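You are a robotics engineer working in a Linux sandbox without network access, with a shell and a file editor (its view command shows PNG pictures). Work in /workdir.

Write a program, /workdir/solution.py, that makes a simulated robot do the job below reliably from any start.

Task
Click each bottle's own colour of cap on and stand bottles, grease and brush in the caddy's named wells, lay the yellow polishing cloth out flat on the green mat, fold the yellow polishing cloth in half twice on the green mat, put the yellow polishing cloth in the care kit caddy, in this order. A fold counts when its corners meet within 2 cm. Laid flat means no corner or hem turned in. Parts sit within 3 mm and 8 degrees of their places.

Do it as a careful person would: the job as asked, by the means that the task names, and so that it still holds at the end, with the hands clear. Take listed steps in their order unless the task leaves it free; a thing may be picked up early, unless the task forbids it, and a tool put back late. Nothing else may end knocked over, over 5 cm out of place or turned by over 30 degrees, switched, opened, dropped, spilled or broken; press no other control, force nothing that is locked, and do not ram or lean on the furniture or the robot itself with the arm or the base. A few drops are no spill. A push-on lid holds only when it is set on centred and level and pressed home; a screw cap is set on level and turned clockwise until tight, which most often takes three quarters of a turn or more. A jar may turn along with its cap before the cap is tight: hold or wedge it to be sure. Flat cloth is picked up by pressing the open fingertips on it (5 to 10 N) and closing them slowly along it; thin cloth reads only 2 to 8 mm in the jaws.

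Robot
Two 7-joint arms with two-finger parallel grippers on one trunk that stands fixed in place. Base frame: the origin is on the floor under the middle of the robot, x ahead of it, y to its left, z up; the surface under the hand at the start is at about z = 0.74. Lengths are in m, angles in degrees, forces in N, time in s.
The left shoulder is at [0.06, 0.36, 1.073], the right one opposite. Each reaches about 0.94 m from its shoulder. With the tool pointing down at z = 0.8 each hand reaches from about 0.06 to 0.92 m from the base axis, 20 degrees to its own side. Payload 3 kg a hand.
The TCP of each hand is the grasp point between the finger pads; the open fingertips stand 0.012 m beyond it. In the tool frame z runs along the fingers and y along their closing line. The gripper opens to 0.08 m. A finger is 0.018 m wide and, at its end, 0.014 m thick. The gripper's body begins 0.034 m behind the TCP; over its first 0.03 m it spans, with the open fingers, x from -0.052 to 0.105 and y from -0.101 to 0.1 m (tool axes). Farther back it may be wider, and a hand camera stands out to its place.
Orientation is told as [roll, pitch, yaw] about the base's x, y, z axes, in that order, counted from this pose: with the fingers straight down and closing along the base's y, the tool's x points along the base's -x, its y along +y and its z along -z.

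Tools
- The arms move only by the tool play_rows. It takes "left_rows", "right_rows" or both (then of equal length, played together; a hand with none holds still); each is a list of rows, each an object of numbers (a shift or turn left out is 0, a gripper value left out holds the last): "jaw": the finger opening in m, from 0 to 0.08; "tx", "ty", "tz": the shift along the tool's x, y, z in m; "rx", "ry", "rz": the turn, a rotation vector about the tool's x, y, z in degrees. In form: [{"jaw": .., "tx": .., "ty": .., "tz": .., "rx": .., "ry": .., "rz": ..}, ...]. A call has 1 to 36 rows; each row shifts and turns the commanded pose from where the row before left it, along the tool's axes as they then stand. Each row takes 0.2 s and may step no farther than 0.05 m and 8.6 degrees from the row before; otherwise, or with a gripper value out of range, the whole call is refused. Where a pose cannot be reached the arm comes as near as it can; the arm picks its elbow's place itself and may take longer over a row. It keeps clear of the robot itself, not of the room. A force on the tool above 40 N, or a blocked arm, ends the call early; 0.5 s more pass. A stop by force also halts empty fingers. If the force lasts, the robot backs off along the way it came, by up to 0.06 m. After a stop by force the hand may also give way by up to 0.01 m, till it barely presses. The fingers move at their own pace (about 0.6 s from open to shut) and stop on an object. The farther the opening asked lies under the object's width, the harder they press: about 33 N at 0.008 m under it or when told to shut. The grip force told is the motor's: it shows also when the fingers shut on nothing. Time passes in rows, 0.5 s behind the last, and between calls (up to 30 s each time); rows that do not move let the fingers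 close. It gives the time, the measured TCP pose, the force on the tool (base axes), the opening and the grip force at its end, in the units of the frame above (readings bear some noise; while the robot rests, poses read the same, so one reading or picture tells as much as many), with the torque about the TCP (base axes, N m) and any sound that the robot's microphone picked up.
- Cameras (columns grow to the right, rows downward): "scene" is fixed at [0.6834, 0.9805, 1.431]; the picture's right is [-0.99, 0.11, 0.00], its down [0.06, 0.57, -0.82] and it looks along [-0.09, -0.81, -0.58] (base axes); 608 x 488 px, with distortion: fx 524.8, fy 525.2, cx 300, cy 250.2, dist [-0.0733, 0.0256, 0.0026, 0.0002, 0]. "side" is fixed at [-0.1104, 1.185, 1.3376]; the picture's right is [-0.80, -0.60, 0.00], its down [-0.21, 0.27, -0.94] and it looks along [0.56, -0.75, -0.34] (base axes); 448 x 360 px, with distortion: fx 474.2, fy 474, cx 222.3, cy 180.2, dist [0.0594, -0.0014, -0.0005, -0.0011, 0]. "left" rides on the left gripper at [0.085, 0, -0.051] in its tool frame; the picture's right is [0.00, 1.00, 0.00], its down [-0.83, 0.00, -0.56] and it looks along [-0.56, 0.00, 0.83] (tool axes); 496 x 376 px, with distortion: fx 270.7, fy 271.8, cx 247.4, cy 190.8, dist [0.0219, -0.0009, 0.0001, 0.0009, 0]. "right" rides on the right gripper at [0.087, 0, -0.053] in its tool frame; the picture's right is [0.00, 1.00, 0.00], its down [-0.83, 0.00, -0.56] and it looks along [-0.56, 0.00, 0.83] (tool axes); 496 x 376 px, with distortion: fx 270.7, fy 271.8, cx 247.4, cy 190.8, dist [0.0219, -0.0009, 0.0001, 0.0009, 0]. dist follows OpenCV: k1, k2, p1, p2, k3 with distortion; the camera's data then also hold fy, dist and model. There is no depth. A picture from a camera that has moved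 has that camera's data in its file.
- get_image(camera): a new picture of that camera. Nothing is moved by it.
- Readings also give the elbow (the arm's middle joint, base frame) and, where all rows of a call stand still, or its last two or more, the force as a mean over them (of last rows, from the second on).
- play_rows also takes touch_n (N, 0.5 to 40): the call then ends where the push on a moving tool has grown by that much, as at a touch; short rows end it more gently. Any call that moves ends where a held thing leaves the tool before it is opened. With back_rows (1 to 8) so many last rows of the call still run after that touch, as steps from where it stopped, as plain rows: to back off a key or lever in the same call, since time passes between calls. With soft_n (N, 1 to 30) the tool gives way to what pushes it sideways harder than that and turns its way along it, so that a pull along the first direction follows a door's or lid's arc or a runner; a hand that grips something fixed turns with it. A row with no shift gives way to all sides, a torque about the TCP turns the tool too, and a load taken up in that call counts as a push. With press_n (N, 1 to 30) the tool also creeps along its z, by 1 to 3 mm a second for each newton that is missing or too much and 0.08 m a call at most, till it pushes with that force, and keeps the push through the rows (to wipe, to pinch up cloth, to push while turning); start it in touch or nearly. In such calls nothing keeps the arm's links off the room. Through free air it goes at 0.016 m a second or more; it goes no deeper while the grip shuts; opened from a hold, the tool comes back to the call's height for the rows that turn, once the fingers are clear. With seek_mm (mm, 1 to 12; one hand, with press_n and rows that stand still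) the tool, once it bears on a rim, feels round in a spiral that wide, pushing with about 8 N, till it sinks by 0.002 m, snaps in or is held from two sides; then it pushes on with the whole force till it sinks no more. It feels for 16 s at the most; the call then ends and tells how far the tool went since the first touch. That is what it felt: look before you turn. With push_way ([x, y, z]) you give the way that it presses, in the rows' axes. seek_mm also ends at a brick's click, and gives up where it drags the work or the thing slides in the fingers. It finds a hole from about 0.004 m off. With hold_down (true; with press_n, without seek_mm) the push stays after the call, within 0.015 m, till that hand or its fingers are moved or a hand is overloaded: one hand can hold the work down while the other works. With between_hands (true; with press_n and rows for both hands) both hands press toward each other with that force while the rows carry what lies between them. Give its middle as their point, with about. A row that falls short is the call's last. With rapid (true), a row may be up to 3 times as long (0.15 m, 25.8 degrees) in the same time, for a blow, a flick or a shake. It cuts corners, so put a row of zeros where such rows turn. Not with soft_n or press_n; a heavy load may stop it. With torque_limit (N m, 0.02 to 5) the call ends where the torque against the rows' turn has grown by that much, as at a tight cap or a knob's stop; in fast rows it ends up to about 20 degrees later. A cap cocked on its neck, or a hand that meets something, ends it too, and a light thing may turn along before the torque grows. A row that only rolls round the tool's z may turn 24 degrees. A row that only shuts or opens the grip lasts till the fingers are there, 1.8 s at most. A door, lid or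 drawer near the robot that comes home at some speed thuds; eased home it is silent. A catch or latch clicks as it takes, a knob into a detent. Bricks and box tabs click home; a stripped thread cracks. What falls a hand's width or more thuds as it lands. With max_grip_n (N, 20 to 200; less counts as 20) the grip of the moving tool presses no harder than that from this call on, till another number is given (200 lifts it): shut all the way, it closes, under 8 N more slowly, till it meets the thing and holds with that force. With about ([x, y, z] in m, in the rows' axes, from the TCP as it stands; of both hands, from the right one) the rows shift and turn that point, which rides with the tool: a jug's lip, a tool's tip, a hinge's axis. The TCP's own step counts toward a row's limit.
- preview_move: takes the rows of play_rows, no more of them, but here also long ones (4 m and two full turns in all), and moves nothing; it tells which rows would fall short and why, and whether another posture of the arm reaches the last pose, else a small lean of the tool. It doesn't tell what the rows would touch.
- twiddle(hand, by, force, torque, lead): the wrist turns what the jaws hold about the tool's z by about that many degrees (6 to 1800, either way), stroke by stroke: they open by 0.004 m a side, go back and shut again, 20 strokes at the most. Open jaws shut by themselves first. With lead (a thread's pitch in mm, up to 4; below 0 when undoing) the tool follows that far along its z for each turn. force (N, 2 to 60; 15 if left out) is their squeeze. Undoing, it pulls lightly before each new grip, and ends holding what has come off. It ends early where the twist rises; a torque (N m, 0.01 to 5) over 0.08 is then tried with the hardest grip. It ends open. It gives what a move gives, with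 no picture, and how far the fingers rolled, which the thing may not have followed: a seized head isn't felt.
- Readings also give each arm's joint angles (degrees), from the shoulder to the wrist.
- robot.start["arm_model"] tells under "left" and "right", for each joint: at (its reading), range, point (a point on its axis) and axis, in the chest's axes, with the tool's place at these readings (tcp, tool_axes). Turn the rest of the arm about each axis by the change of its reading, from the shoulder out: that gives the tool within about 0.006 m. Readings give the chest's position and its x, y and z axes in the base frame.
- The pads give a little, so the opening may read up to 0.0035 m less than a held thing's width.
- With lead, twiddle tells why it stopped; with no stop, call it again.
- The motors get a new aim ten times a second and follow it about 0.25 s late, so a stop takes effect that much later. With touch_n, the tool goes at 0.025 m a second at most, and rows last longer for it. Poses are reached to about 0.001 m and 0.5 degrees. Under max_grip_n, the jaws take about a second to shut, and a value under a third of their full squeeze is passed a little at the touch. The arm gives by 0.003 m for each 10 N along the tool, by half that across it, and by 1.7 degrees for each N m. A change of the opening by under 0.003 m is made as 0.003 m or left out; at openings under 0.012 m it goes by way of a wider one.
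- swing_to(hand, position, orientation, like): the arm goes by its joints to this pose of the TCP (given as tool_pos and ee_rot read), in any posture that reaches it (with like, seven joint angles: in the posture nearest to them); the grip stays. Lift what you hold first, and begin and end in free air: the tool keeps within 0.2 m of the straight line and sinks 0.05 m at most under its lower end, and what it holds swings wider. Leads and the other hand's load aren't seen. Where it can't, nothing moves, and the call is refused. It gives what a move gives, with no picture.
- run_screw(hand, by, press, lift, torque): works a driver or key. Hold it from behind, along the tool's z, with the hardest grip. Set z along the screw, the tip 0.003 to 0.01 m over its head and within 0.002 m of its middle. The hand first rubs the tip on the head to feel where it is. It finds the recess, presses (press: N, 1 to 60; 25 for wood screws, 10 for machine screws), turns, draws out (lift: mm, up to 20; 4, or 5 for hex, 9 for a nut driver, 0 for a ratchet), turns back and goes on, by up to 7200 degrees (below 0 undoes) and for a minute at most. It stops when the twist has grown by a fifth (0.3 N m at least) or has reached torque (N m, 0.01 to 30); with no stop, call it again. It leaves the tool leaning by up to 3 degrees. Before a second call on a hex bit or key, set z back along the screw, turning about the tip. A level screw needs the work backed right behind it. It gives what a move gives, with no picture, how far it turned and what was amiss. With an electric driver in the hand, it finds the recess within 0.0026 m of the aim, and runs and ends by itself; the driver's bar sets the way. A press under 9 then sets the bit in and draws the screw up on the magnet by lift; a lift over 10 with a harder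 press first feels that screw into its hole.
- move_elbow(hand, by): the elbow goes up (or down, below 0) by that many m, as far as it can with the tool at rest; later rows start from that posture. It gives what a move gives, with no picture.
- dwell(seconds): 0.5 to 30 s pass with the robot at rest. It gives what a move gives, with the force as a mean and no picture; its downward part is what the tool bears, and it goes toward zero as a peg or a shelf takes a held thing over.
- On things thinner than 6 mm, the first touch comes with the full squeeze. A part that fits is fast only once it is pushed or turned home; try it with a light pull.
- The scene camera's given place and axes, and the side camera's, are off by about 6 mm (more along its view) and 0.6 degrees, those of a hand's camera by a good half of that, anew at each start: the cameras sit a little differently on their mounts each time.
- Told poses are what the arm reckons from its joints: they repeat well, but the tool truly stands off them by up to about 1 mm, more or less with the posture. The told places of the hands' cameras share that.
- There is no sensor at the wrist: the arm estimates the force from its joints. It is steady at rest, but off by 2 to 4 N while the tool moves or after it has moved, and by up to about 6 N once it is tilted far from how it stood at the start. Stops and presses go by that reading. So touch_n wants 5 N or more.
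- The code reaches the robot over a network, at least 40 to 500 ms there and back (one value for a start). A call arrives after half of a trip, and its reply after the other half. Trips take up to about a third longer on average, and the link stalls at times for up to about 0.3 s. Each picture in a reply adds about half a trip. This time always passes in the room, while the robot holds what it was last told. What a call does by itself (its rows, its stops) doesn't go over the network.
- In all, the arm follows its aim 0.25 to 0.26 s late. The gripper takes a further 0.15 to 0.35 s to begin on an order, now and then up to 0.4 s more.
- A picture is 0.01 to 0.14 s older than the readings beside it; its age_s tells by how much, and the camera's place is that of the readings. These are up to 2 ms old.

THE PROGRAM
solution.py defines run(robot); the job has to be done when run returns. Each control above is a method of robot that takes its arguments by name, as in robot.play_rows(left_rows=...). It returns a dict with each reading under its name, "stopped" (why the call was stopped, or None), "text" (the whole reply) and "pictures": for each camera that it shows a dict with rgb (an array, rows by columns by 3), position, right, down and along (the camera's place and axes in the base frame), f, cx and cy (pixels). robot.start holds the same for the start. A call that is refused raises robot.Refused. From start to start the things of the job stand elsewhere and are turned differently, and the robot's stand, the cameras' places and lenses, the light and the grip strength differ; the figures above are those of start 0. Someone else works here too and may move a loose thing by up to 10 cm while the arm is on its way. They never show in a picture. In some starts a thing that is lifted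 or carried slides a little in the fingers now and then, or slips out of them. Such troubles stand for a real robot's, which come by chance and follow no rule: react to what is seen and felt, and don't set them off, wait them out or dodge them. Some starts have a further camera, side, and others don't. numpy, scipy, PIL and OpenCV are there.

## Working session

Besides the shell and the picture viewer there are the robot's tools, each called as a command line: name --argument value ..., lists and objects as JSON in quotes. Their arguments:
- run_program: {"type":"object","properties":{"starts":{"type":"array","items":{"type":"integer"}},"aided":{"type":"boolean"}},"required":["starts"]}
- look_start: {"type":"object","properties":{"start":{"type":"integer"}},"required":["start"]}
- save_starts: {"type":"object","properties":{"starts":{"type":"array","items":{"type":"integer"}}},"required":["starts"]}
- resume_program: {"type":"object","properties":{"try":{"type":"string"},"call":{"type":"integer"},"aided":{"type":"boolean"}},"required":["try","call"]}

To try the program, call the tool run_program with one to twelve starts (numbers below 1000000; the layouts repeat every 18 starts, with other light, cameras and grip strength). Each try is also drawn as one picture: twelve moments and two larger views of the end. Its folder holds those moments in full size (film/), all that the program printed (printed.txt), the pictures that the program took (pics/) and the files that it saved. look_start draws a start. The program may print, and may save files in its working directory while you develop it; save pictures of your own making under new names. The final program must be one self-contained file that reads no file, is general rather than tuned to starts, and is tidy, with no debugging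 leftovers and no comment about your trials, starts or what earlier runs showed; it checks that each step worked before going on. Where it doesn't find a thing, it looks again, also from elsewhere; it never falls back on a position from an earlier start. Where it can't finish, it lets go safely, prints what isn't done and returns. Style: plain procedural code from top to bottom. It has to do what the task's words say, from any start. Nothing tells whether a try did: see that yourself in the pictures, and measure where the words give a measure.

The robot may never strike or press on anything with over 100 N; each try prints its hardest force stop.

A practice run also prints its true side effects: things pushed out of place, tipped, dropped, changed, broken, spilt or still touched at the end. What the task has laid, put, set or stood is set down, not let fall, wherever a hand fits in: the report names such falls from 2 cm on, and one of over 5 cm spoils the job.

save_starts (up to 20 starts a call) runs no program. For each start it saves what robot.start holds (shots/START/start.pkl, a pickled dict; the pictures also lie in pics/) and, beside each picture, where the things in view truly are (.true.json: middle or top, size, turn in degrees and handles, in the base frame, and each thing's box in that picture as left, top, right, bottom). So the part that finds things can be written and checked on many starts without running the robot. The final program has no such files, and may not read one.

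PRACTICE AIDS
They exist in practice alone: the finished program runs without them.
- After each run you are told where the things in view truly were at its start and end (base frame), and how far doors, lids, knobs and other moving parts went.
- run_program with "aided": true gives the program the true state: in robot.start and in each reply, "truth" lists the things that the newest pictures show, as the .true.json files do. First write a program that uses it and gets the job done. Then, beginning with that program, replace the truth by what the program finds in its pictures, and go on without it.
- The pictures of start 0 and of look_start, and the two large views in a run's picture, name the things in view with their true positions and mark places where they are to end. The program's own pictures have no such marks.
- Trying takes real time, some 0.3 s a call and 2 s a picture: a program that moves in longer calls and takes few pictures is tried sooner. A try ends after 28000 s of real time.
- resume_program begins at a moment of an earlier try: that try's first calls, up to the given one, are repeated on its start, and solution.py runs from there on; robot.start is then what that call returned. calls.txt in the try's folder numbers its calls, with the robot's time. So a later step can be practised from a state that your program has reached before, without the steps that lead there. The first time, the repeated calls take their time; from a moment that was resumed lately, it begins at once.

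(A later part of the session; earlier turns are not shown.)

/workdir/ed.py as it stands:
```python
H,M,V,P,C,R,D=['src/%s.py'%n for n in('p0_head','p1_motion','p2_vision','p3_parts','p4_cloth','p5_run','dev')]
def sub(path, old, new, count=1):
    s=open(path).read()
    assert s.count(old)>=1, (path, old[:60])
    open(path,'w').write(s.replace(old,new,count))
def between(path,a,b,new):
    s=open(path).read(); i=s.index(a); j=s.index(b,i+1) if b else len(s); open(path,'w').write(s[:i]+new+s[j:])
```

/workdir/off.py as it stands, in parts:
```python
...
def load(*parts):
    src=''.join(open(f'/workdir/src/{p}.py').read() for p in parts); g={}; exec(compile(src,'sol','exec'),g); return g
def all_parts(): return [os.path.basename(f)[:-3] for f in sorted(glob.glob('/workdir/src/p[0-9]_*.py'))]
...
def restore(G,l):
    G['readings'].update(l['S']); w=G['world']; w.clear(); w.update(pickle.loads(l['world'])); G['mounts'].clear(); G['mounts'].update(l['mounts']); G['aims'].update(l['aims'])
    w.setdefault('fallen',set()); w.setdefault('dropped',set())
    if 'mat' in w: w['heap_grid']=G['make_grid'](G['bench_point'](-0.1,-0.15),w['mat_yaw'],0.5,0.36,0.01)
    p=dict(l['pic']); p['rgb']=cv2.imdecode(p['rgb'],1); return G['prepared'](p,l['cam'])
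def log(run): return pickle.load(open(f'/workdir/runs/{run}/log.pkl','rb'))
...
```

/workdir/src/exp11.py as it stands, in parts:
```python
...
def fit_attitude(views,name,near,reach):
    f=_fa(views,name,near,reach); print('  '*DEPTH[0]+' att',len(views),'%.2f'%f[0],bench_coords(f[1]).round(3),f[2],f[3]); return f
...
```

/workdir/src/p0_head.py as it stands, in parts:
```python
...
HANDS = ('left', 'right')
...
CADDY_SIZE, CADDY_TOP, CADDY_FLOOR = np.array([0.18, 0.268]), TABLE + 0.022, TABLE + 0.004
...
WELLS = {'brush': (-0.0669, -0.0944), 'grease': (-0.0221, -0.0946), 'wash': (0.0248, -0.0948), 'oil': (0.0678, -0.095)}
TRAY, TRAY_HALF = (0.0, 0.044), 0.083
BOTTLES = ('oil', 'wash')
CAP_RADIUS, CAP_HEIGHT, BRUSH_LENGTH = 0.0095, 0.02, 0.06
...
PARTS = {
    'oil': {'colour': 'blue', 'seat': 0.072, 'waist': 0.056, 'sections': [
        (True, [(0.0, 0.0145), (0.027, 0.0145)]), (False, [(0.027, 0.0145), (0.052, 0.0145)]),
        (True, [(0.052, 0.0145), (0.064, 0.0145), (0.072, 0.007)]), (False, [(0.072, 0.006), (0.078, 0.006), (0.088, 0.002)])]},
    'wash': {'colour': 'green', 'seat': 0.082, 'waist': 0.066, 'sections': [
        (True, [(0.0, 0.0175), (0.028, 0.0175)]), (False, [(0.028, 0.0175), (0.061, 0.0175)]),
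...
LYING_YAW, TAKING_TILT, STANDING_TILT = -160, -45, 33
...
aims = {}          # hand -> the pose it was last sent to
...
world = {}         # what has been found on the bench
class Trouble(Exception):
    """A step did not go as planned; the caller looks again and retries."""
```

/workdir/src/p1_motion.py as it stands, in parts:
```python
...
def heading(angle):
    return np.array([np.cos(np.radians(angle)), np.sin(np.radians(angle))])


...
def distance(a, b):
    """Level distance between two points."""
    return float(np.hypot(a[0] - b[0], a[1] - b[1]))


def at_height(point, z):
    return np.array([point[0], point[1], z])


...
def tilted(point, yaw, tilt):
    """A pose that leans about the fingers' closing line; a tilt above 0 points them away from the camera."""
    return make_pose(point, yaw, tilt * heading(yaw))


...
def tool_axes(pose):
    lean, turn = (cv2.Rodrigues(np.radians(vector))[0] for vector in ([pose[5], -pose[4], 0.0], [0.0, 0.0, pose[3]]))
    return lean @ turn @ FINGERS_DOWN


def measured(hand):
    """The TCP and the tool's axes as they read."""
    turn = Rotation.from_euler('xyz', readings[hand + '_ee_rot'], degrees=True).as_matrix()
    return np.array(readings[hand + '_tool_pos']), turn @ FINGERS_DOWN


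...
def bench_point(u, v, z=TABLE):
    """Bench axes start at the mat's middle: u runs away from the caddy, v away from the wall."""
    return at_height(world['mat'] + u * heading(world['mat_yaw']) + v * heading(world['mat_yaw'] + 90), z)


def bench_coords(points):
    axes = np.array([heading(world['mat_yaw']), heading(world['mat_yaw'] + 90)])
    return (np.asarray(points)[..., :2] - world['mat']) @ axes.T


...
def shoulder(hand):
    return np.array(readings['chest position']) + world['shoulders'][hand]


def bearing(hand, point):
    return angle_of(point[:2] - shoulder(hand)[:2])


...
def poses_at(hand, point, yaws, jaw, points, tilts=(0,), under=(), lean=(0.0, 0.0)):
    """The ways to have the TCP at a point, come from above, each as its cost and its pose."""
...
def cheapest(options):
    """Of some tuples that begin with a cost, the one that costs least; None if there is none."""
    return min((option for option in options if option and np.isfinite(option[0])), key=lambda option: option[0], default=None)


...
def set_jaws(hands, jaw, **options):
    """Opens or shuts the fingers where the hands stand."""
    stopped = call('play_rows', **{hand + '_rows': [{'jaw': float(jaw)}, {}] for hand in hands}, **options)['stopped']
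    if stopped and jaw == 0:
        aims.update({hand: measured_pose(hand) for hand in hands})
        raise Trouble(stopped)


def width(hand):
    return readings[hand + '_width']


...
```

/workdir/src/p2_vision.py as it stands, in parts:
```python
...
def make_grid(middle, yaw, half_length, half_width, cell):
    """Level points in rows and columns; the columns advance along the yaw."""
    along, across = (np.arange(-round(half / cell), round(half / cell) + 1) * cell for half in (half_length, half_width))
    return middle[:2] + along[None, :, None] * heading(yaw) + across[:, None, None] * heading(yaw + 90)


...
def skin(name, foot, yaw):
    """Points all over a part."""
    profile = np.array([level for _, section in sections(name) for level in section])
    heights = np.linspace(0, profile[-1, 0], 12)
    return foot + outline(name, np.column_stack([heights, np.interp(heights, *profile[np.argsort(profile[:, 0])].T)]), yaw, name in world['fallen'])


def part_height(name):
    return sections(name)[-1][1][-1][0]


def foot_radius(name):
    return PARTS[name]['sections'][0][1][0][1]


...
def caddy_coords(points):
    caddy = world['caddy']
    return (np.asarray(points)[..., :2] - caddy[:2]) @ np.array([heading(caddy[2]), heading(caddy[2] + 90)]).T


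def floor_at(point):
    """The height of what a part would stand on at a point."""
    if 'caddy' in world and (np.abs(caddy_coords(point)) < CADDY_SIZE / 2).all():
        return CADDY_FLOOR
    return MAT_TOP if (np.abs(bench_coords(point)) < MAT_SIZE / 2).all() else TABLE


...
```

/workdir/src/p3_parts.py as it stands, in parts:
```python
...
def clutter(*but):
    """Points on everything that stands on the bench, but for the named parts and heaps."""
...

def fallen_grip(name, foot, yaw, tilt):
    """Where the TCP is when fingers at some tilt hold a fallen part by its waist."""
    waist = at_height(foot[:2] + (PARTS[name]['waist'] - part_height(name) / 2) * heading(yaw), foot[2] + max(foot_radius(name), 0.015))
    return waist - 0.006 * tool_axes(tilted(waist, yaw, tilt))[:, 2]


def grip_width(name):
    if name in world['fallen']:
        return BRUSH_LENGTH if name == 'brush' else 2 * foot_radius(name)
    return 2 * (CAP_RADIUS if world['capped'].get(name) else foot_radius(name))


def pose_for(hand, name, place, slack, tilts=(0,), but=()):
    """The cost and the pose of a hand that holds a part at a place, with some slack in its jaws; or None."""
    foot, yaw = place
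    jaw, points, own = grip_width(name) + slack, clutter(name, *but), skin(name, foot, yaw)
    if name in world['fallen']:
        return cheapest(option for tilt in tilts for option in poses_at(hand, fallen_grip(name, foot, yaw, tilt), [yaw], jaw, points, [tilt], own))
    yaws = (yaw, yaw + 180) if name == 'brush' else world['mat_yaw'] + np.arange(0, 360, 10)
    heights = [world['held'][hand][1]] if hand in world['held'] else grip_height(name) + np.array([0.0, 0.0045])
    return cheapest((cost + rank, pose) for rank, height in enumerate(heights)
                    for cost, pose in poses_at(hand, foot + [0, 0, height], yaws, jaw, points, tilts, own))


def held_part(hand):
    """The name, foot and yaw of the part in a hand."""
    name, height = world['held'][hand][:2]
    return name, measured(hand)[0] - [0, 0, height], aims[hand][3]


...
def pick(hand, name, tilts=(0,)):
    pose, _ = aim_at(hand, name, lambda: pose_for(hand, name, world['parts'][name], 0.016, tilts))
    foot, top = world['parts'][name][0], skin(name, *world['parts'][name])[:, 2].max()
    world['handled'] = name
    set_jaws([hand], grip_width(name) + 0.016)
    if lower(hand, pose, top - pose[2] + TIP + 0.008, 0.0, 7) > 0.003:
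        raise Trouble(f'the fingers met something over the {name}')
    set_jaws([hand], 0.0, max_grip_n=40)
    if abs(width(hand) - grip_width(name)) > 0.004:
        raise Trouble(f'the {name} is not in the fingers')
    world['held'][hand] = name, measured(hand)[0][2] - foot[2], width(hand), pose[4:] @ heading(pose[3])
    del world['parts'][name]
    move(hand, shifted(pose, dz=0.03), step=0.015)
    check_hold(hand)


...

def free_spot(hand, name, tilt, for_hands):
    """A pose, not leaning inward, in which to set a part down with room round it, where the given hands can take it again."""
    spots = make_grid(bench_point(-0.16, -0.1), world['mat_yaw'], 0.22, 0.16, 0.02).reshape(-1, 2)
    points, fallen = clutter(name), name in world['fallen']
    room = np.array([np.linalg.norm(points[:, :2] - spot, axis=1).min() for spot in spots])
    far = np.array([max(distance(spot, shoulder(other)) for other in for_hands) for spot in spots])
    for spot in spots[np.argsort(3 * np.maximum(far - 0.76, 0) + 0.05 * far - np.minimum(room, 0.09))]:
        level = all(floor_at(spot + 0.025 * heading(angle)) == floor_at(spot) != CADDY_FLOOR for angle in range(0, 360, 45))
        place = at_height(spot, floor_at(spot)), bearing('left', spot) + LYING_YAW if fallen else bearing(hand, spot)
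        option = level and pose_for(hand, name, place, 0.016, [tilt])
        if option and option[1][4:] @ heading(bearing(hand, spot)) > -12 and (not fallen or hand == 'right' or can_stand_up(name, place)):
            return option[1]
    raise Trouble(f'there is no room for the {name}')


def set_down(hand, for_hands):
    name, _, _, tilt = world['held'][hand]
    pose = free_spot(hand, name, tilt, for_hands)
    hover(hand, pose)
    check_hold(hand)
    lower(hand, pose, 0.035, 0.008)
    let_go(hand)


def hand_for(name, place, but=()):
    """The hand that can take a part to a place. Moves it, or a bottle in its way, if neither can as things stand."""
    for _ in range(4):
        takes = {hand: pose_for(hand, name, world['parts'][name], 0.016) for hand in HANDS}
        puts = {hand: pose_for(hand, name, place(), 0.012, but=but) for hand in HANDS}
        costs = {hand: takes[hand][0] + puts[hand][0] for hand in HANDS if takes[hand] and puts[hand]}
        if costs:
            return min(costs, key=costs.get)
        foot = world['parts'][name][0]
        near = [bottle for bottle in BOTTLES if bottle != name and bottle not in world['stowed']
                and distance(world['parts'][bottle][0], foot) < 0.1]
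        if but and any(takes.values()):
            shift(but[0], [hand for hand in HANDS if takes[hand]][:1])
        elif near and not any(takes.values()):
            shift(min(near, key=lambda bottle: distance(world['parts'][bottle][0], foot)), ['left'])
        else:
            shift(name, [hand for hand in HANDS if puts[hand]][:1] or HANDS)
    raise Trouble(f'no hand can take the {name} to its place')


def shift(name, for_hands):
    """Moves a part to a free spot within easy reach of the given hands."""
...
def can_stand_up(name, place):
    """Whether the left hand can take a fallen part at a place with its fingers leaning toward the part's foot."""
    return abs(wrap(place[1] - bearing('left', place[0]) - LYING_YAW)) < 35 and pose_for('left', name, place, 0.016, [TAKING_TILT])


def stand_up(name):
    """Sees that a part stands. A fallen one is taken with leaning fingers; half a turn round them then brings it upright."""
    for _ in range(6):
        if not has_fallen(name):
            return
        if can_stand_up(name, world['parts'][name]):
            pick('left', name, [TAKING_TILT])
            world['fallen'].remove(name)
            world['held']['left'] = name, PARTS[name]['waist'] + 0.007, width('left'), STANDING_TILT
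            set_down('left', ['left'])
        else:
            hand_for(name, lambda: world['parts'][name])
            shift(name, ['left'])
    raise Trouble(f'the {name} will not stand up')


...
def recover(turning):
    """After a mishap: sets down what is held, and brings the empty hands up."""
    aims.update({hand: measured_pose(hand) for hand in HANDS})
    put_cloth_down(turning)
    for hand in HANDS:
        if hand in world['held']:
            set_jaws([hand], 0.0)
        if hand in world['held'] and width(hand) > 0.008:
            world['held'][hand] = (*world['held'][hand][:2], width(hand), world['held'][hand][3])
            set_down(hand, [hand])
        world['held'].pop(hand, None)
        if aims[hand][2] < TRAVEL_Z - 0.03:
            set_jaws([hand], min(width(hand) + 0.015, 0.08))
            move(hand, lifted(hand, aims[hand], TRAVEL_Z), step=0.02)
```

```bash
cd /workdir; sed -n 218,374p src/p2_vision.py; grep -E "went wrong|F\|" runs/073_start105/out.txt | tail -8 | cut -c1-150; cat off.py | head -60
```

```text
# ---------------------------------------------------------------- finding the parts

def outline(name, section, yaw, fallen):
    """Points round a stretch of a part, given as pairs of height and radius, about the place under its middle.

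    The top of a fallen part points along the yaw.
    """
    if name == 'brush':
        points = np.array([[a, b, z] for z, radius in section for a in np.linspace(-0.5, 0.5, 7) * BRUSH_LENGTH for b in (-radius, radius)])
    else:
        points = np.array([[*(radius * heading(angle)), z] for z, radius in section for angle in range(0, 360, 15)])
    if fallen:
        points = points[:, [2, 0, 1]] + [-part_height(name) / 2, 0, foot_radius(name)]
    return np.column_stack([points[:, :2] @ [heading(yaw), heading(yaw + 90)], points[:, 2]])


def silhouette(view, grid, level, name, foot, yaw, fallen=False):
    """How a view shows a part on a grid at some level: 2 where it has its colour, 1 for the rest of it."""
    canvas, from_foot = np.zeros(grid.shape[:2], np.uint8), fallen and (view['at'] - foot)[:2] @ heading(yaw) < 0
    for coloured, section in sections(name)[::-1 if from_foot else 1]:
        rays = foot + outline(name, section, yaw, fallen) - view['at']
        cells = grid_cells(grid, view['at'][:2] + rays[:, :2] * (level - view['at'][2]) / rays[:, 2:])
        cv2.fillConvexPoly(canvas, cv2.convexHull(np.round(cells * 16).astype(np.int32)), 2 if coloured else 1, shift=4)
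    return canvas


def stencil(view, grid, level, name, foot, yaw):
    """Weights that add up to 1 where a standing part's colour should show and to -1 on a band round the part."""
    canvas = silhouette(view, grid, level, name, foot, yaw)
    band = (cv2.dilate(canvas, disc(round(0.004 / distance(grid[0, 0], grid[0, 1])))) > 0) & (canvas == 0)
    return ((canvas == 2) / max((canvas == 2).sum(), 1) - band / max(band.sum(), 1)).astype(np.float32)


def sections(name):
    """A part's stretches from the foot up, each with whether it bears the part's colour."""
    part = PARTS[name]
    if world['capped'].get(name):
        return part['sections'] + [(True, [(part['seat'], CAP_RADIUS), (part['seat'] + CAP_HEIGHT, CAP_RADIUS)])]
    return part['sections']


def skin(name, foot, yaw):
    """Points all over a part."""
    profile = np.array([level for _, section in sections(name) for level in section])
    heights = np.linspace(0, profile[-1, 0], 12)
    return foot + outline(name, np.column_stack([heights, np.interp(heights, *profile[np.argsort(profile[:, 0])].T)]), yaw, name in world['fallen'])


def part_height(name):
    return sections(name)[-1][1][-1][0]


def foot_radius(name):
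    return PARTS[name]['sections'][0][1][0][1]


def fit_lid(view, foot, reach, cell):
    """Seeks the grease tub's pale round lid by its edge. Gives how well it fits (0 to 1), the foot and a yaw."""
    radius, level = foot_radius('grease'), foot[2] + part_height('grease')
    grid = make_grid(foot, 0, reach + radius + 0.004, reach + radius + 0.004, cell)
    cream, free, grey = from_above(view, grid, level, 'cream', 'free', 'grey')
    blur = max(0.8 * cell, (view['at'][2] - level) / view['lens'][0, 0])
    slopes = np.array(np.gradient(cv2.GaussianBlur(cream, (0, 0), blur / cell), cell))[::-1]
    slopes *= cv2.erode(free, disc(1 + round(2 * blur / cell))) / np.hypot(np.linalg.norm(slopes, axis=0), 0.02 / blur)
    offsets = make_grid(np.zeros(2), 0, radius + 0.004, radius + 0.004, cell).transpose(2, 0, 1)
    spans = np.linalg.norm(offsets, axis=0) + 1e-9
    ring, inside = np.exp(-0.5 * ((spans - radius) / blur) ** 2), spans < radius - 0.002
    scores = sum(cv2.matchTemplate(slope.astype(np.float32), (-offset / spans * ring / ring.sum()).astype(np.float32), cv2.TM_CCORR)
                 for slope, offset in zip(slopes, offsets))
    scores *= ramp(cv2.matchTemplate(grey, (inside / inside.sum()).astype(np.float32), cv2.TM_CCORR), 0.4, 0.7)
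    near_best = np.clip(scores - scores.max() + 0.03, 0, None)
    row, column = (np.average(index, weights=near_best) - size // 2 for index, size in zip(np.indices(scores.shape), scores.shape))
    return float(scores.max()), foot + [column * cell, row * cell, 0], 0.0


def fit_part(view, name, foot, yaw=0.0, reach=0.008, cell=0.0005):
    """Slides a part's stencil over a view. Gives how well it fits at best (0 to 1), the foot and the yaw."""
    if name == 'grease':
        return fit_lid(view, foot, reach, cell)
    level = foot[2] + 0.8 * part_height(name)
    slant = distance(foot, view['at']) / max(view['at'][2] - foot[2] - part_height(name), 0.03)
    half = 0.045 + part_height(name) * min(slant, 1.5)
    yaws = yaw + np.arange(-6.0, 6.1, 1.0) if name == 'brush' else [0.0]
    for _ in range(2):
        grid = make_grid(foot, 0, half + reach, half + reach, cell)
        colour, free = from_above(view, grid, level, PARTS[name]['colour'], 'free')
        margin = round(reach / cell)
        inner = grid[margin:-margin, margin:-margin]
        scores = np.array([cv2.matchTemplate(colour * free, stencil(view, inner, level, name, foot, turn), cv2.TM_CCORR)
                           for turn in yaws])
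        near_best = np.clip(scores - scores.max() + 0.01, 0, None)
        turn, row, column = (np.average(index, weights=near_best) for index in np.indices(scores.shape))
        foot, yaw = foot + [(column - margin) * cell, (row - margin) * cell, 0], float(np.interp(turn, range(len(yaws)), yaws))
        reach, yaws = 4 * cell, yaw + np.arange(-2.0, 2.1, 0.5) if name == 'brush' else [0.0]
    return float(scores.max()), foot, yaw


def edge_field(maps, faint):
    """The edges in some maps as two planes: a vector at twice an edge's angle, of length 1 unless the edge is faint."""
    slopes = np.array([np.gradient(cv2.GaussianBlur(plane.astype(np.float32), (0, 0), 1.0)) for plane in maps])
    field = ((slopes[:, 1] + 1j * slopes[:, 0]) ** 2).sum(axis=0)
    field /= np.abs(field) + faint ** 2
    return np.dstack([field.real, field.imag]).astype(np.float32)


def fit_edges(views, name, near, yaws, fallen, reach, cell):
    """Slides a part's edges and colour over those of some views. Gives how well they fit at best (0 to 1), the place and the yaw."""
    foot, margin = at_height(near, floor_at(near)), round(reach / cell)
    grid, level = make_grid(foot, 0, 0.09 + reach, 0.09 + reach, cell), foot[2] + (foot_radius(name) if fallen else part_height(name) / 2)
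    scores = np.zeros((len(yaws), 2 * margin + 1, 2 * margin + 1))
    for view in views:
        rgb, colour, free = from_above(view, grid, level, 'rgb', PARTS[name]['colour'], 'free')
        edges, free = edge_field(np.log(rgb + 20).transpose(2, 0, 1), 0.04), cv2.erode(free, disc(2))
        for score, yaw in zip(scores, yaws):
            canvas = silhouette(view, grid[margin:-margin, margin:-margin], level, name, foot, yaw, fallen)
            model, coloured = edge_field([canvas > 0, canvas > 1], 0.3), (canvas > (name != 'grease')).astype(np.float32)
            score += 0.8 * cv2.matchTemplate(edges * free[..., None], model, cv2.TM_CCORR) / (np.linalg.norm(model, axis=2).sum() + 1)
            score += 0.2 * cv2.matchTemplate(colour * free, coloured, cv2.TM_CCORR) / (coloured.sum() + 1)
    turn, row, column = np.unravel_index(scores.argmax(), scores.shape)
    return scores.max() / len(views), foot + [(column - margin) * cell, (row - margin) * cell, 0], float(yaws[turn])


def fit_attitude(views, name, near, reach):
    """How well a part near some place fits some views, standing or fallen; its place and yaw, and whether it has fallen."""
    fits, standing = [], np.arange(0, 180, 8) if name == 'brush' else [0]
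    for fallen, yaws in [(False, standing)] + [(True, first + np.arange(0, 88, 8)) for first in range(0, 360, 90)]:
        _, foot, yaw = fit_edges(views, name, near, yaws, fallen, reach, 0.002)
        fits.append((*fit_edges(views, name, foot, yaw + np.arange(-8, 9, 2) if len(yaws) > 1 else yaws, fallen, 0.005, 0.001), fallen))
    return max(fits, key=lambda fit: fit[0])


def lid_yaw(views, foot, yaw):
    """The yaw toward the fallen grease tub's lid, going by whether the end that shows best has red print on it."""
    view, yaw = max(itertools.product(views, (yaw, yaw + 180)), key=lambda pair: unit(pair[0]['at'] - foot)[:2] @ heading(pair[1]))
    end = cv2.convexHull(project(view, foot + outline('grease', [(part_height('grease'), 0.014)], yaw, True)).astype(np.int32))
    red, green, _ = cv2.GaussianBlur(view['rgb'], (0, 0), 1.0)[cv2.fillConvexPoly(np.zeros(view['free'].shape), end, 1.0) > 0].T
    redness = np.log((red + 10) / (green + 10))
    return yaw if len(red) and np.percentile(redness, 95) - np.median(redness) > 0.06 else yaw + 180


def view_middle(view):
    """The point of the bench in the middle of what a hand's camera sees past the fingers."""
    return on_level(view, [[view['lens'][0, 2], 0.35 * len(view['free'])]], TABLE)[0]


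def part_guesses(view, name):
    """The places on the bench where a view may show a part, each with a yaw."""
    if name == 'grease':
        guesses = [fit_lid(view, at_height(view_middle(view), TABLE), 0.33, 0.002)[1:]]
    else:
        mask = cv2.morphologyEx((view[PARTS[name]['colour']] * view['free'] > 0.5).astype(np.uint8), cv2.MORPH_OPEN, disc(1))
        level = TABLE + 0.8 * PARTS[name].get('seat', part_height(name))
        boxes = [rectangle(on_level(view, pixels, level)) for pixels in blobs(mask, 25)]
        guesses = [(middle, yaw) for middle, yaw, length, _ in boxes if length < 0.13]
    return [(at_height(middle, floor_at(middle)), yaw) for middle, yaw in guesses if on_bench(middle)]


A step went wrong: no hand can get at the oil.
  F| oil #56 t368 True ([-0.353, -0.191], 210) ('off 1', 'tilt', 83, 'yaw', 87.0, 'z', 0.76)
A step went wrong: no hand can get at the oil.
  F| oil #59 t383 True ([-0.353, -0.191], 210) ('off 1', 'tilt', 83, 'yaw', 87.0, 'z', 0.76)
A step went wrong: no hand can get at the oil.
  F| oil #62 t397 True ([-0.354, -0.191], 210) ('off 1', 'tilt', 83, 'yaw', 87.0, 'z', 0.76)
A step went wrong: no hand can get at the oil.
Gave up, as the same step went wrong too often. Not done: stand the oil in its well; lay the cloth flat and fold it; fold the cloth again; put the clo
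import pickle,json,glob,numpy as np,cv2,time,os
def load(*parts):
    src=''.join(open(f'/workdir/src/{p}.py').read() for p in parts); g={}; exec(compile(src,'sol','exec'),g); return g
def all_parts(): return [os.path.basename(f)[:-3] for f in sorted(glob.glob('/workdir/src/p[0-9]_*.py'))]
def start_truth(s):
    T={}
    for f in glob.glob(f'/workdir/shots/{s}/pics/*.true.json'):
        d=json.load(open(f)); d=d['things'] if 'things' in d else list(d.values())[0]
        for t in d: T[(t['name'],tuple(t.get('centre',t.get('top'))))]=t
    return list(T.values())
def restore(G,l):
    G['readings'].update(l['S']); w=G['world']; w.clear(); w.update(pickle.loads(l['world'])); G['mounts'].clear(); G['mounts'].update(l['mounts']); G['aims'].update(l['aims'])
    w.setdefault('fallen',set()); w.setdefault('dropped',set())
    if 'mat' in w: w['heap_grid']=G['make_grid'](G['bench_point'](-0.1,-0.15),w['mat_yaw'],0.5,0.36,0.01)
    p=dict(l['pic']); p['rgb']=cv2.imdecode(p['rgb'],1); return G['prepared'](p,l['cam'])
def log(run): return pickle.load(open(f'/workdir/runs/{run}/log.pkl','rb'))
def sheet(ims,cols,out='/workdir/v/a.png',scale=1.0,tags=None):
    ims=[np.clip(i,0,255).astype(np.uint8) for i in ims]; ims=[np.dstack([i]*3) if i.ndim==2 else i.copy() for i in ims]
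    ims=[cv2.resize(i,None,fx=scale,fy=scale,interpolation=cv2.INTER_AREA) for i in ims]
    h=max(i.shape[0] for i in ims); w=max(i.shape[1] for i in ims); W=np.zeros((h*((len(ims)+cols-1)//cols),w*cols,3),np.uint8)
    for k,i in enumerate(ims):
        if tags: cv2.putText(i,str(tags[k]),(3,13),0,0.45,(255,0,255),1,cv2.LINE_AA)
        W[h*(k//cols):h*(k//cols)+i.shape[0],w*(k%cols):w*(k%cols)+i.shape[1]]=i
    cv2.imwrite(out,W[...,::-1])
```

```bash
cd /workdir; cp -r src src_bak13; cat > e1.py <<'EOF'
from ed import *
between(P,'def fallen_grip(','def pose_for(','''def grip_width(name, turn=0):
    """How wide a part is in the jaws; a fallen one is gripped from foot to top when the hand is turned across it."""
    if name in world['fallen']:
        return part_height(name) if turn == 90 else BRUSH_LENGTH if name == 'brush' else 2 * foot_radius(name)
    return 2 * (CAP_RADIUS if world['capped'].get(name) else foot_radius(name))


def fallen_poses(hand, name, place, slack, tilts):
    """The ways to hold a fallen part at a place, each as its cost and its pose. The hand may brush fabric if it must."""
    foot, yaw = place
    turns = [world['held'][hand][4]] if hand in world['held'] else (0, 180) if name in BOTTLES else (0, 180, 90)
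    for turn, tilt, soft in itertools.product(turns, tilts, ((), world['heaps'])):
        along = 0.0 if turn == 90 else PARTS[name]['waist'] - part_height(name) / 2
        waist = at_height(foot[:2] + along * heading(yaw), foot[2] + max(foot_radius(name), 0.015))
        point, jaw = waist - 0.006 * tool_axes(tilted(waist, yaw, tilt))[:, 2], grip_width(name, turn) + slack
        if not (turn and tilt):
            for cost, pose in poses_at(hand, point, [yaw + turn], jaw, clutter(name, *soft), [tilt], skin(name, foot, yaw)):
                yield cost + 4 * len(soft), pose


''')
sub(P,'''    foot, yaw = place
    jaw, points, own = grip_width(name) + slack, clutter(name, *but), skin(name, foot, yaw)
    if name in world['fallen']:
        return cheapest(option for tilt in tilts for option in poses_at(hand, fallen_grip(name, foot, yaw, tilt), [yaw], jaw, points, [tilt], own))
''','''    if name in world['fallen']:
        return cheapest(fallen_poses(hand, name, place, slack, tilts))
    foot, yaw = place
    jaw, points, own = grip_width(name) + slack, clutter(name, *but), skin(name, foot, yaw)
''')
sub(P,'''    name, height = world['held'][hand][:2]
    return name, measured(hand)[0] - [0, 0, height], aims[hand][3]''','''    name, height, _, _, turn = world['held'][hand]
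    return name, measured(hand)[0] - [0, 0, height], aims[hand][3] - turn''')
sub(P,'''    foot, top = world['parts'][name][0], skin(name, *world['parts'][name])[:, 2].max()
    world['handled'] = name
    set_jaws([hand], grip_width(name) + 0.016)
''','''    (foot, yaw), top = world['parts'][name], skin(name, *world['parts'][name])[:, 2].max()
    turn = round(pose[3] - yaw) % 360 if name in world['fallen'] else 0
    world['handled'] = name
    set_jaws([hand], grip_width(name, turn) + 0.016)
''')
sub(P,"    if abs(width(hand) - grip_width(name)) > 0.004:","    if abs(width(hand) - grip_width(name, turn)) > 0.004:")
sub(P,"width(hand), pose[4:] @ heading(pose[3])\n","width(hand), pose[4:] @ heading(pose[3]), turn\n")
sub(P,"    name, _, _, tilt = world['held'][hand]\n","    name, _, _, tilt, _ = world['held'][hand]\n")
sub(P,"width('left'), STANDING_TILT\n","width('left'), STANDING_TILT, 0\n")
sub(P,"(*world['held'][hand][:2], width(hand), world['held'][hand][3])","(*world['held'][hand][:2], width(hand), *world['held'][hand][3:])")
sub(P,'''Moves it, or a bottle in its way,''','''Moves it, or a part in its way,''')
sub(P,'''        near = [bottle for bottle in BOTTLES if bottle != name and bottle not in world['stowed']
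                and distance(world['parts'][bottle][0], foot) < 0.1]''','''        near = [other for other in (WELLS if name in world['fallen'] else BOTTLES)
                if other != name and other not in world['stowed'] and distance(world['parts'][other][0], foot) < 0.1]''')
sub(P,"shift(min(near, key=lambda bottle: distance(world['parts'][bottle][0], foot)), ['left'])","shift(min(near, key=lambda other: distance(world['parts'][other][0], foot)), ['left'])")
sub(V,'''def floor_at(point):
    """The height of what a part would stand on at a point."""
    if 'caddy' in world and (np.abs(caddy_coords(point)) < CADDY_SIZE / 2).all():
        return CADDY_FLOOR''','''def floor_at(point, fallen=False):
    """The height of what a part would stand on at a point, or lie on if it has fallen."""
    if 'caddy' in world and (np.abs(caddy_coords(point)) < CADDY_SIZE / 2).all():
        return CADDY_TOP if fallen and np.abs(caddy_coords(point) - TRAY).max() > TRAY_HALF else CADDY_FLOOR''')
sub(V,"foot, margin = at_height(near, floor_at(near)), round(reach / cell)","foot, margin = at_height(near, floor_at(near, fallen)), round(reach / cell)")
EOF
PYTHONPATH=. python3 e1.py; grep -n "world\['held'\]\[" src/p4_cloth.py src/dev.py dry.py | head
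cat > t70.py <<'EOF'
from off import *
G=load(*all_parts()); globals().update(G)
for s,name,k in ((100,'oil',38),(103,'brush',18),(104,'brush',20),(105,'oil',51),(107,'brush',19),(110,'wash',36)):
    L=log('073_start%d'%s); restore(G,L[k]); world['held']={}
    if name not in world['fallen']: restore(G,L[k+2]); world['fallen'].add(name)
    f,y=world['parts'][name]; 
    if s==104:
        vs=[restore(G,L[j]) for j in (18,19)]; print(fit_attitude(vs,name,f,0.04)); world['fallen'].add(name); f=at_height(f,CADDY_TOP); world['parts'][name]=f,y
    t0=time.time(); out=''
    for h in HANDS:
        for tl in ((0,),(0, 10, -10, 20, -20, -30)):
            o=pose_for(h,name,(f,y),0.016,tl); out+=' %s %s'%(h[0],o and ('%.1f turn %d lean %d'%(o[0],round(o[1][3]-y)%360,np.hypot(*o[1][4:]))))
        if o:
            keep=world['parts'].pop(name); world['held']={h:(name,0.02,0.03,o[1][4:]@heading(o[1][3]),round(o[1][3]-y)%360)}
            try: p=free_spot(h,name,world['held'][h][3],['left']); out+=' put %s'%bench_coords(p).round(2)
            except Trouble as e: out+=' noput'
            world['parts'][name]=keep; world['held']={}
    print(s,name,bench_coords(f).round(3),round(y),out,'%.1fs'%(time.time()-t0),{n:bench_coords(p[0]).round(2).tolist() for n,p in world['parts'].items() if n!=name})
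EOF
python3 t70.py; cat t22.py | head -30
```

```text
100 oil [-0.262 -0.217] 294  l None l 9.5 turn 0 lean 10 put [-0.19  0.07] r 9.0 turn 180 lean 0 r 9.0 turn 180 lean 0 put [-0.27  0.07] 1.4s {'brush': [-0.49, -0.08], 'grease': [-0.44, -0.08], 'wash': [-0.39, -0.08]}
103 brush [-0.408  0.091] 10  l None l None r 0.6 turn 90 lean 0 r 0.6 turn 90 lean 0 noput 3.7s {'oil': [-0.27, -0.13], 'wash': [-0.3, -0.19], 'grease': [-0.29, -0.07]}
(np.float64(0.7016388401389122), array([ 0.49935324, -0.05683351,  0.762     ]), 346.0, True)
104 brush [-0.45 -0.06] 348  l 1.9 turn 0 lean 0 l 1.9 turn 0 lean 0 put [-0.19  0.07] r 2.1 turn 90 lean 0 r 2.1 turn 90 lean 0 noput 3.5s {'oil': [-0.26, -0.17], 'wash': [-0.32, -0.19], 'grease': [-0.28, -0.09]}
105 oil [-0.353 -0.192] 210  l None l 12.0 turn 0 lean 20 noput r None r 12.5 turn 0 lean 20 put [-0.29  0.07] 5.3s {'brush': [-0.48, -0.09], 'grease': [-0.44, -0.09], 'wash': [-0.39, -0.09]}
107 brush [-0.297  0.003] 320  l None l None r None r None 0.3s {'oil': [-0.28, -0.11], 'wash': [-0.27, -0.22], 'grease': [-0.28, -0.05]}
110 wash [-0.243 -0.358] 350  l None l None r None r 9.4 turn 0 lean 10 put [-0.27  0.07] 1.4s {'brush': [-0.48, -0.09], 'oil': [-0.17, 0.07], 'grease': [-0.44, -0.09]}
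from dry import *
import sys
def sw(s): return 'base %s way %.0f line %.0f span %.3f L%s R%s'%(bench_coords(s['base']).round(3),s['way']-world['mat_yaw'],s['line']-world['mat_yaw'],s['span'],s['left'],s['right'])
_ps=G['plan_sweep']; LAST=[None]
def ps(*a,**k):
    t=time.time(); r=_ps(*a,**k)
    if r is None: print('     no plan'); return r
    LAST[0]=r; print('     plan',sw(r),'gap %.3f'%min(arms_gap(station(r,*p)) for p in a[1]),'lean',[round(max(np.linalg.norm(station(r,*p)[h][4:]) for p in a[1])) for h in HANDS],'%.1fs'%(time.time()-t)); return r
G['plan_sweep']=ps
_p=G['pinch']
def pn(*a): _p(*a); print('     pinch',[show(h) for h in a[0]])
G['pinch']=pn
def rect(s,a,b,w):
    P=[bench_coords(s['base']+x*heading(s['way'])+y*heading(s['way']+90)) for x,y in((a,-w),(b,-w),(b,w),(a,w))]; world['cloth']=bench_point(*np.mean(P,0))[:2]; return polygon(P)
def ccw(P):
    P=np.array(P); return P if cv2.contourArea(P.astype(np.float32),True)>0 else P[::-1]
_rel=G['release']; HELD={}
def rel(*h,**k): HELD.update({x:bench_coords(aims[x]) for x in h}); _rel(*h,**k)
G['release']=rel
for n in sys.argv[1]:
    setup(STANDS[n]); arm(); print('==',n); t0=time.time()
    try:
        world['cloth']=bench_point(-0.42,-0.3)[:2]
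        CL[0]=polygon([(-0.424,-0.441),(-0.36,-0.36),(-0.369,-0.22),(-0.414,-0.199),(-0.479,-0.278)])
        cloth_step(); print('  laid',show('left'),show('right'),list(world['pinched']))
        a=bench_coords(aims['right']); d=unit(bench_coords(world['cloth'])-a); e=np.array([-d[1],d[0]])
        CL[0]=polygon(ccw([a,a+0.26*d-0.105*e,a+0.365*d,a+0.26*d+0.105*e])); cloth_step(); print('  side',show('left'),show('right'),list(world['pinched']))
        a,b=HELD['right'],HELD['left']; w=-heading(LAST[0]['way']-world['mat_yaw']); x=unit(b-a); sg=np.sign(x[0]*w[1]-x[1]*w[0]); x=heading(angle_of(x)-20*sg); y=heading(angle_of(x)+90*sg)
        CL[0]=polygon(ccw([a,a+0.272*x+0.1*y,a+0.272*(x+y),a+0.272*y])); cloth_step(); print('  hem',world['laid by'])
        CL[0]=rect(LAST[0],-0.137,0.137,0.137); print('  relay',lay_by_hem(see_cloth()))
```

```bash
cd /workdir; cat > e1.py <<'EOF'
from ed import *
between(P,'def free_spot(','def set_down(','''def free_spot(hand, name, for_hands):
    """A pose, not leaning inward, in which to set the held part down with room round it, where the given hands can take it again.

    A fallen part is laid ready to be stood up, if the hand can do so.
    """
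    spots = make_grid(bench_point(-0.16, -0.1), world['mat_yaw'], 0.22, 0.16, 0.02).reshape(-1, 2)
    points, (tilt, turn) = clutter(name), world['held'][hand][3:]
    room = np.array([np.linalg.norm(points[:, :2] - spot, axis=1).min() for spot in spots])
    far = np.array([max(distance(spot, shoulder(other)) for other in for_hands) for spot in spots])
    spots = spots[np.argsort(3 * np.maximum(far - 0.76, 0) + 0.05 * far - np.minimum(room, 0.09))]
    for ready, spot in itertools.product((True, False) if name in world['fallen'] else (False,), spots):
        level = all(floor_at(spot + 0.025 * heading(angle)) == floor_at(spot) != CADDY_FLOOR for angle in range(0, 360, 45))
        place = at_height(spot, floor_at(spot)), bearing('left', spot) + LYING_YAW if ready else bearing(hand, spot) - turn
        option = level and pose_for(hand, name, place, 0.016, [tilt])
        if option and option[1][4:] @ heading(bearing(hand, spot)) > -12 and (not ready or hand == 'right' or can_stand_up(name, place)):
            return option[1]
    raise Trouble(f'there is no room for the {name}')


''')
sub(P,'''    name, _, _, tilt, _ = world['held'][hand]
    pose = free_spot(hand, name, tilt, for_hands)
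''','''    pose = free_spot(hand, world['held'][hand][0], for_hands)
''')
EOF
PYTHONPATH=. python3 e1.py; sed -i "s/free_spot(h,name,world\['held'\]\[h\]\[3\],/free_spot(h,name,/" t70.py; python3 t70.py | cut -c1-150; grep -n "fallen\|world.update" dry.py | cut -c1-250; grep -n "free_spot" src/*.py | cut -c1-120; timeout 400 python3 t22.py AE 2>&1 | grep -v "plan\|pinch" | cut -c1-170 | tail -30
```

```text
100 oil [-0.262 -0.217] 294  l None l 9.5 turn 0 lean 10 put [-0.19  0.07] r 9.0 turn 180 lean 0 r 9.0 turn 180 lean 0 put [-0.27  0.07] 1.5s {'brush'
103 brush [-0.408  0.091] 10  l None l None r 0.6 turn 90 lean 0 r 0.6 turn 90 lean 0 put [-0.18  0.06] 3.9s {'oil': [-0.27, -0.13], 'wash': [-0.3, -0
(np.float64(0.7016388401389122), array([ 0.49935324, -0.05683351,  0.762     ]), 346.0, True)
104 brush [-0.45 -0.06] 348  l 1.9 turn 0 lean 0 l 1.9 turn 0 lean 0 put [-0.19  0.07] r 2.1 turn 90 lean 0 r 2.1 turn 90 lean 0 put [-0.26  0.06] 4.6
105 oil [-0.353 -0.192] 210  l None l 12.0 turn 0 lean 20 put [-0.18  0.05] r None r 12.5 turn 0 lean 20 put [-0.29  0.07] 5.4s {'brush': [-0.48, -0.0
107 brush [-0.297  0.003] 320  l None l None r None r None 0.3s {'oil': [-0.28, -0.11], 'wash': [-0.27, -0.22], 'grease': [-0.28, -0.05]}
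110 wash [-0.243 -0.358] 350  l None l None r None r 9.4 turn 0 lean 10 put [-0.27  0.07] 1.4s {'brush': [-0.48, -0.09], 'oil': [-0.17, 0.07], 'grease
6:    world.update(shoulders={hand: np.array(st['arm_model'][hand]['point'][0]) for hand in HANDS},parts={}, held={}, pinched=set(), leading=[], spines=[], **{'laid by':None,'strokes':0,'missed':[],'snaps':0}, capped={'oil':1,'wash':1}, stowed=set(WE
src/p3_parts.py:254:def free_spot(hand, name, for_hands):
src/p3_parts.py:274:    pose = free_spot(hand, world['held'][hand][0], for_hands)
== A
Traceback (most recent call last):
  File "/workdir/t22.py", line 25, in <module>
  File "sol", line 1913, in cloth_step
  File "sol", line 1385, in see_cloth
  File "sol", line 988, in look_at
  File "sol", line 414, in travel
  File "sol", line 364, in move
  File "/workdir/dry.py", line 19, in fake_move
    pts=clutter('yellow','orange'); now=dict(aims); worst=[1,1,0]
  File "sol", line 1092, in clutter
  File "sol", line 696, in skin
KeyError: 'fallen'
```

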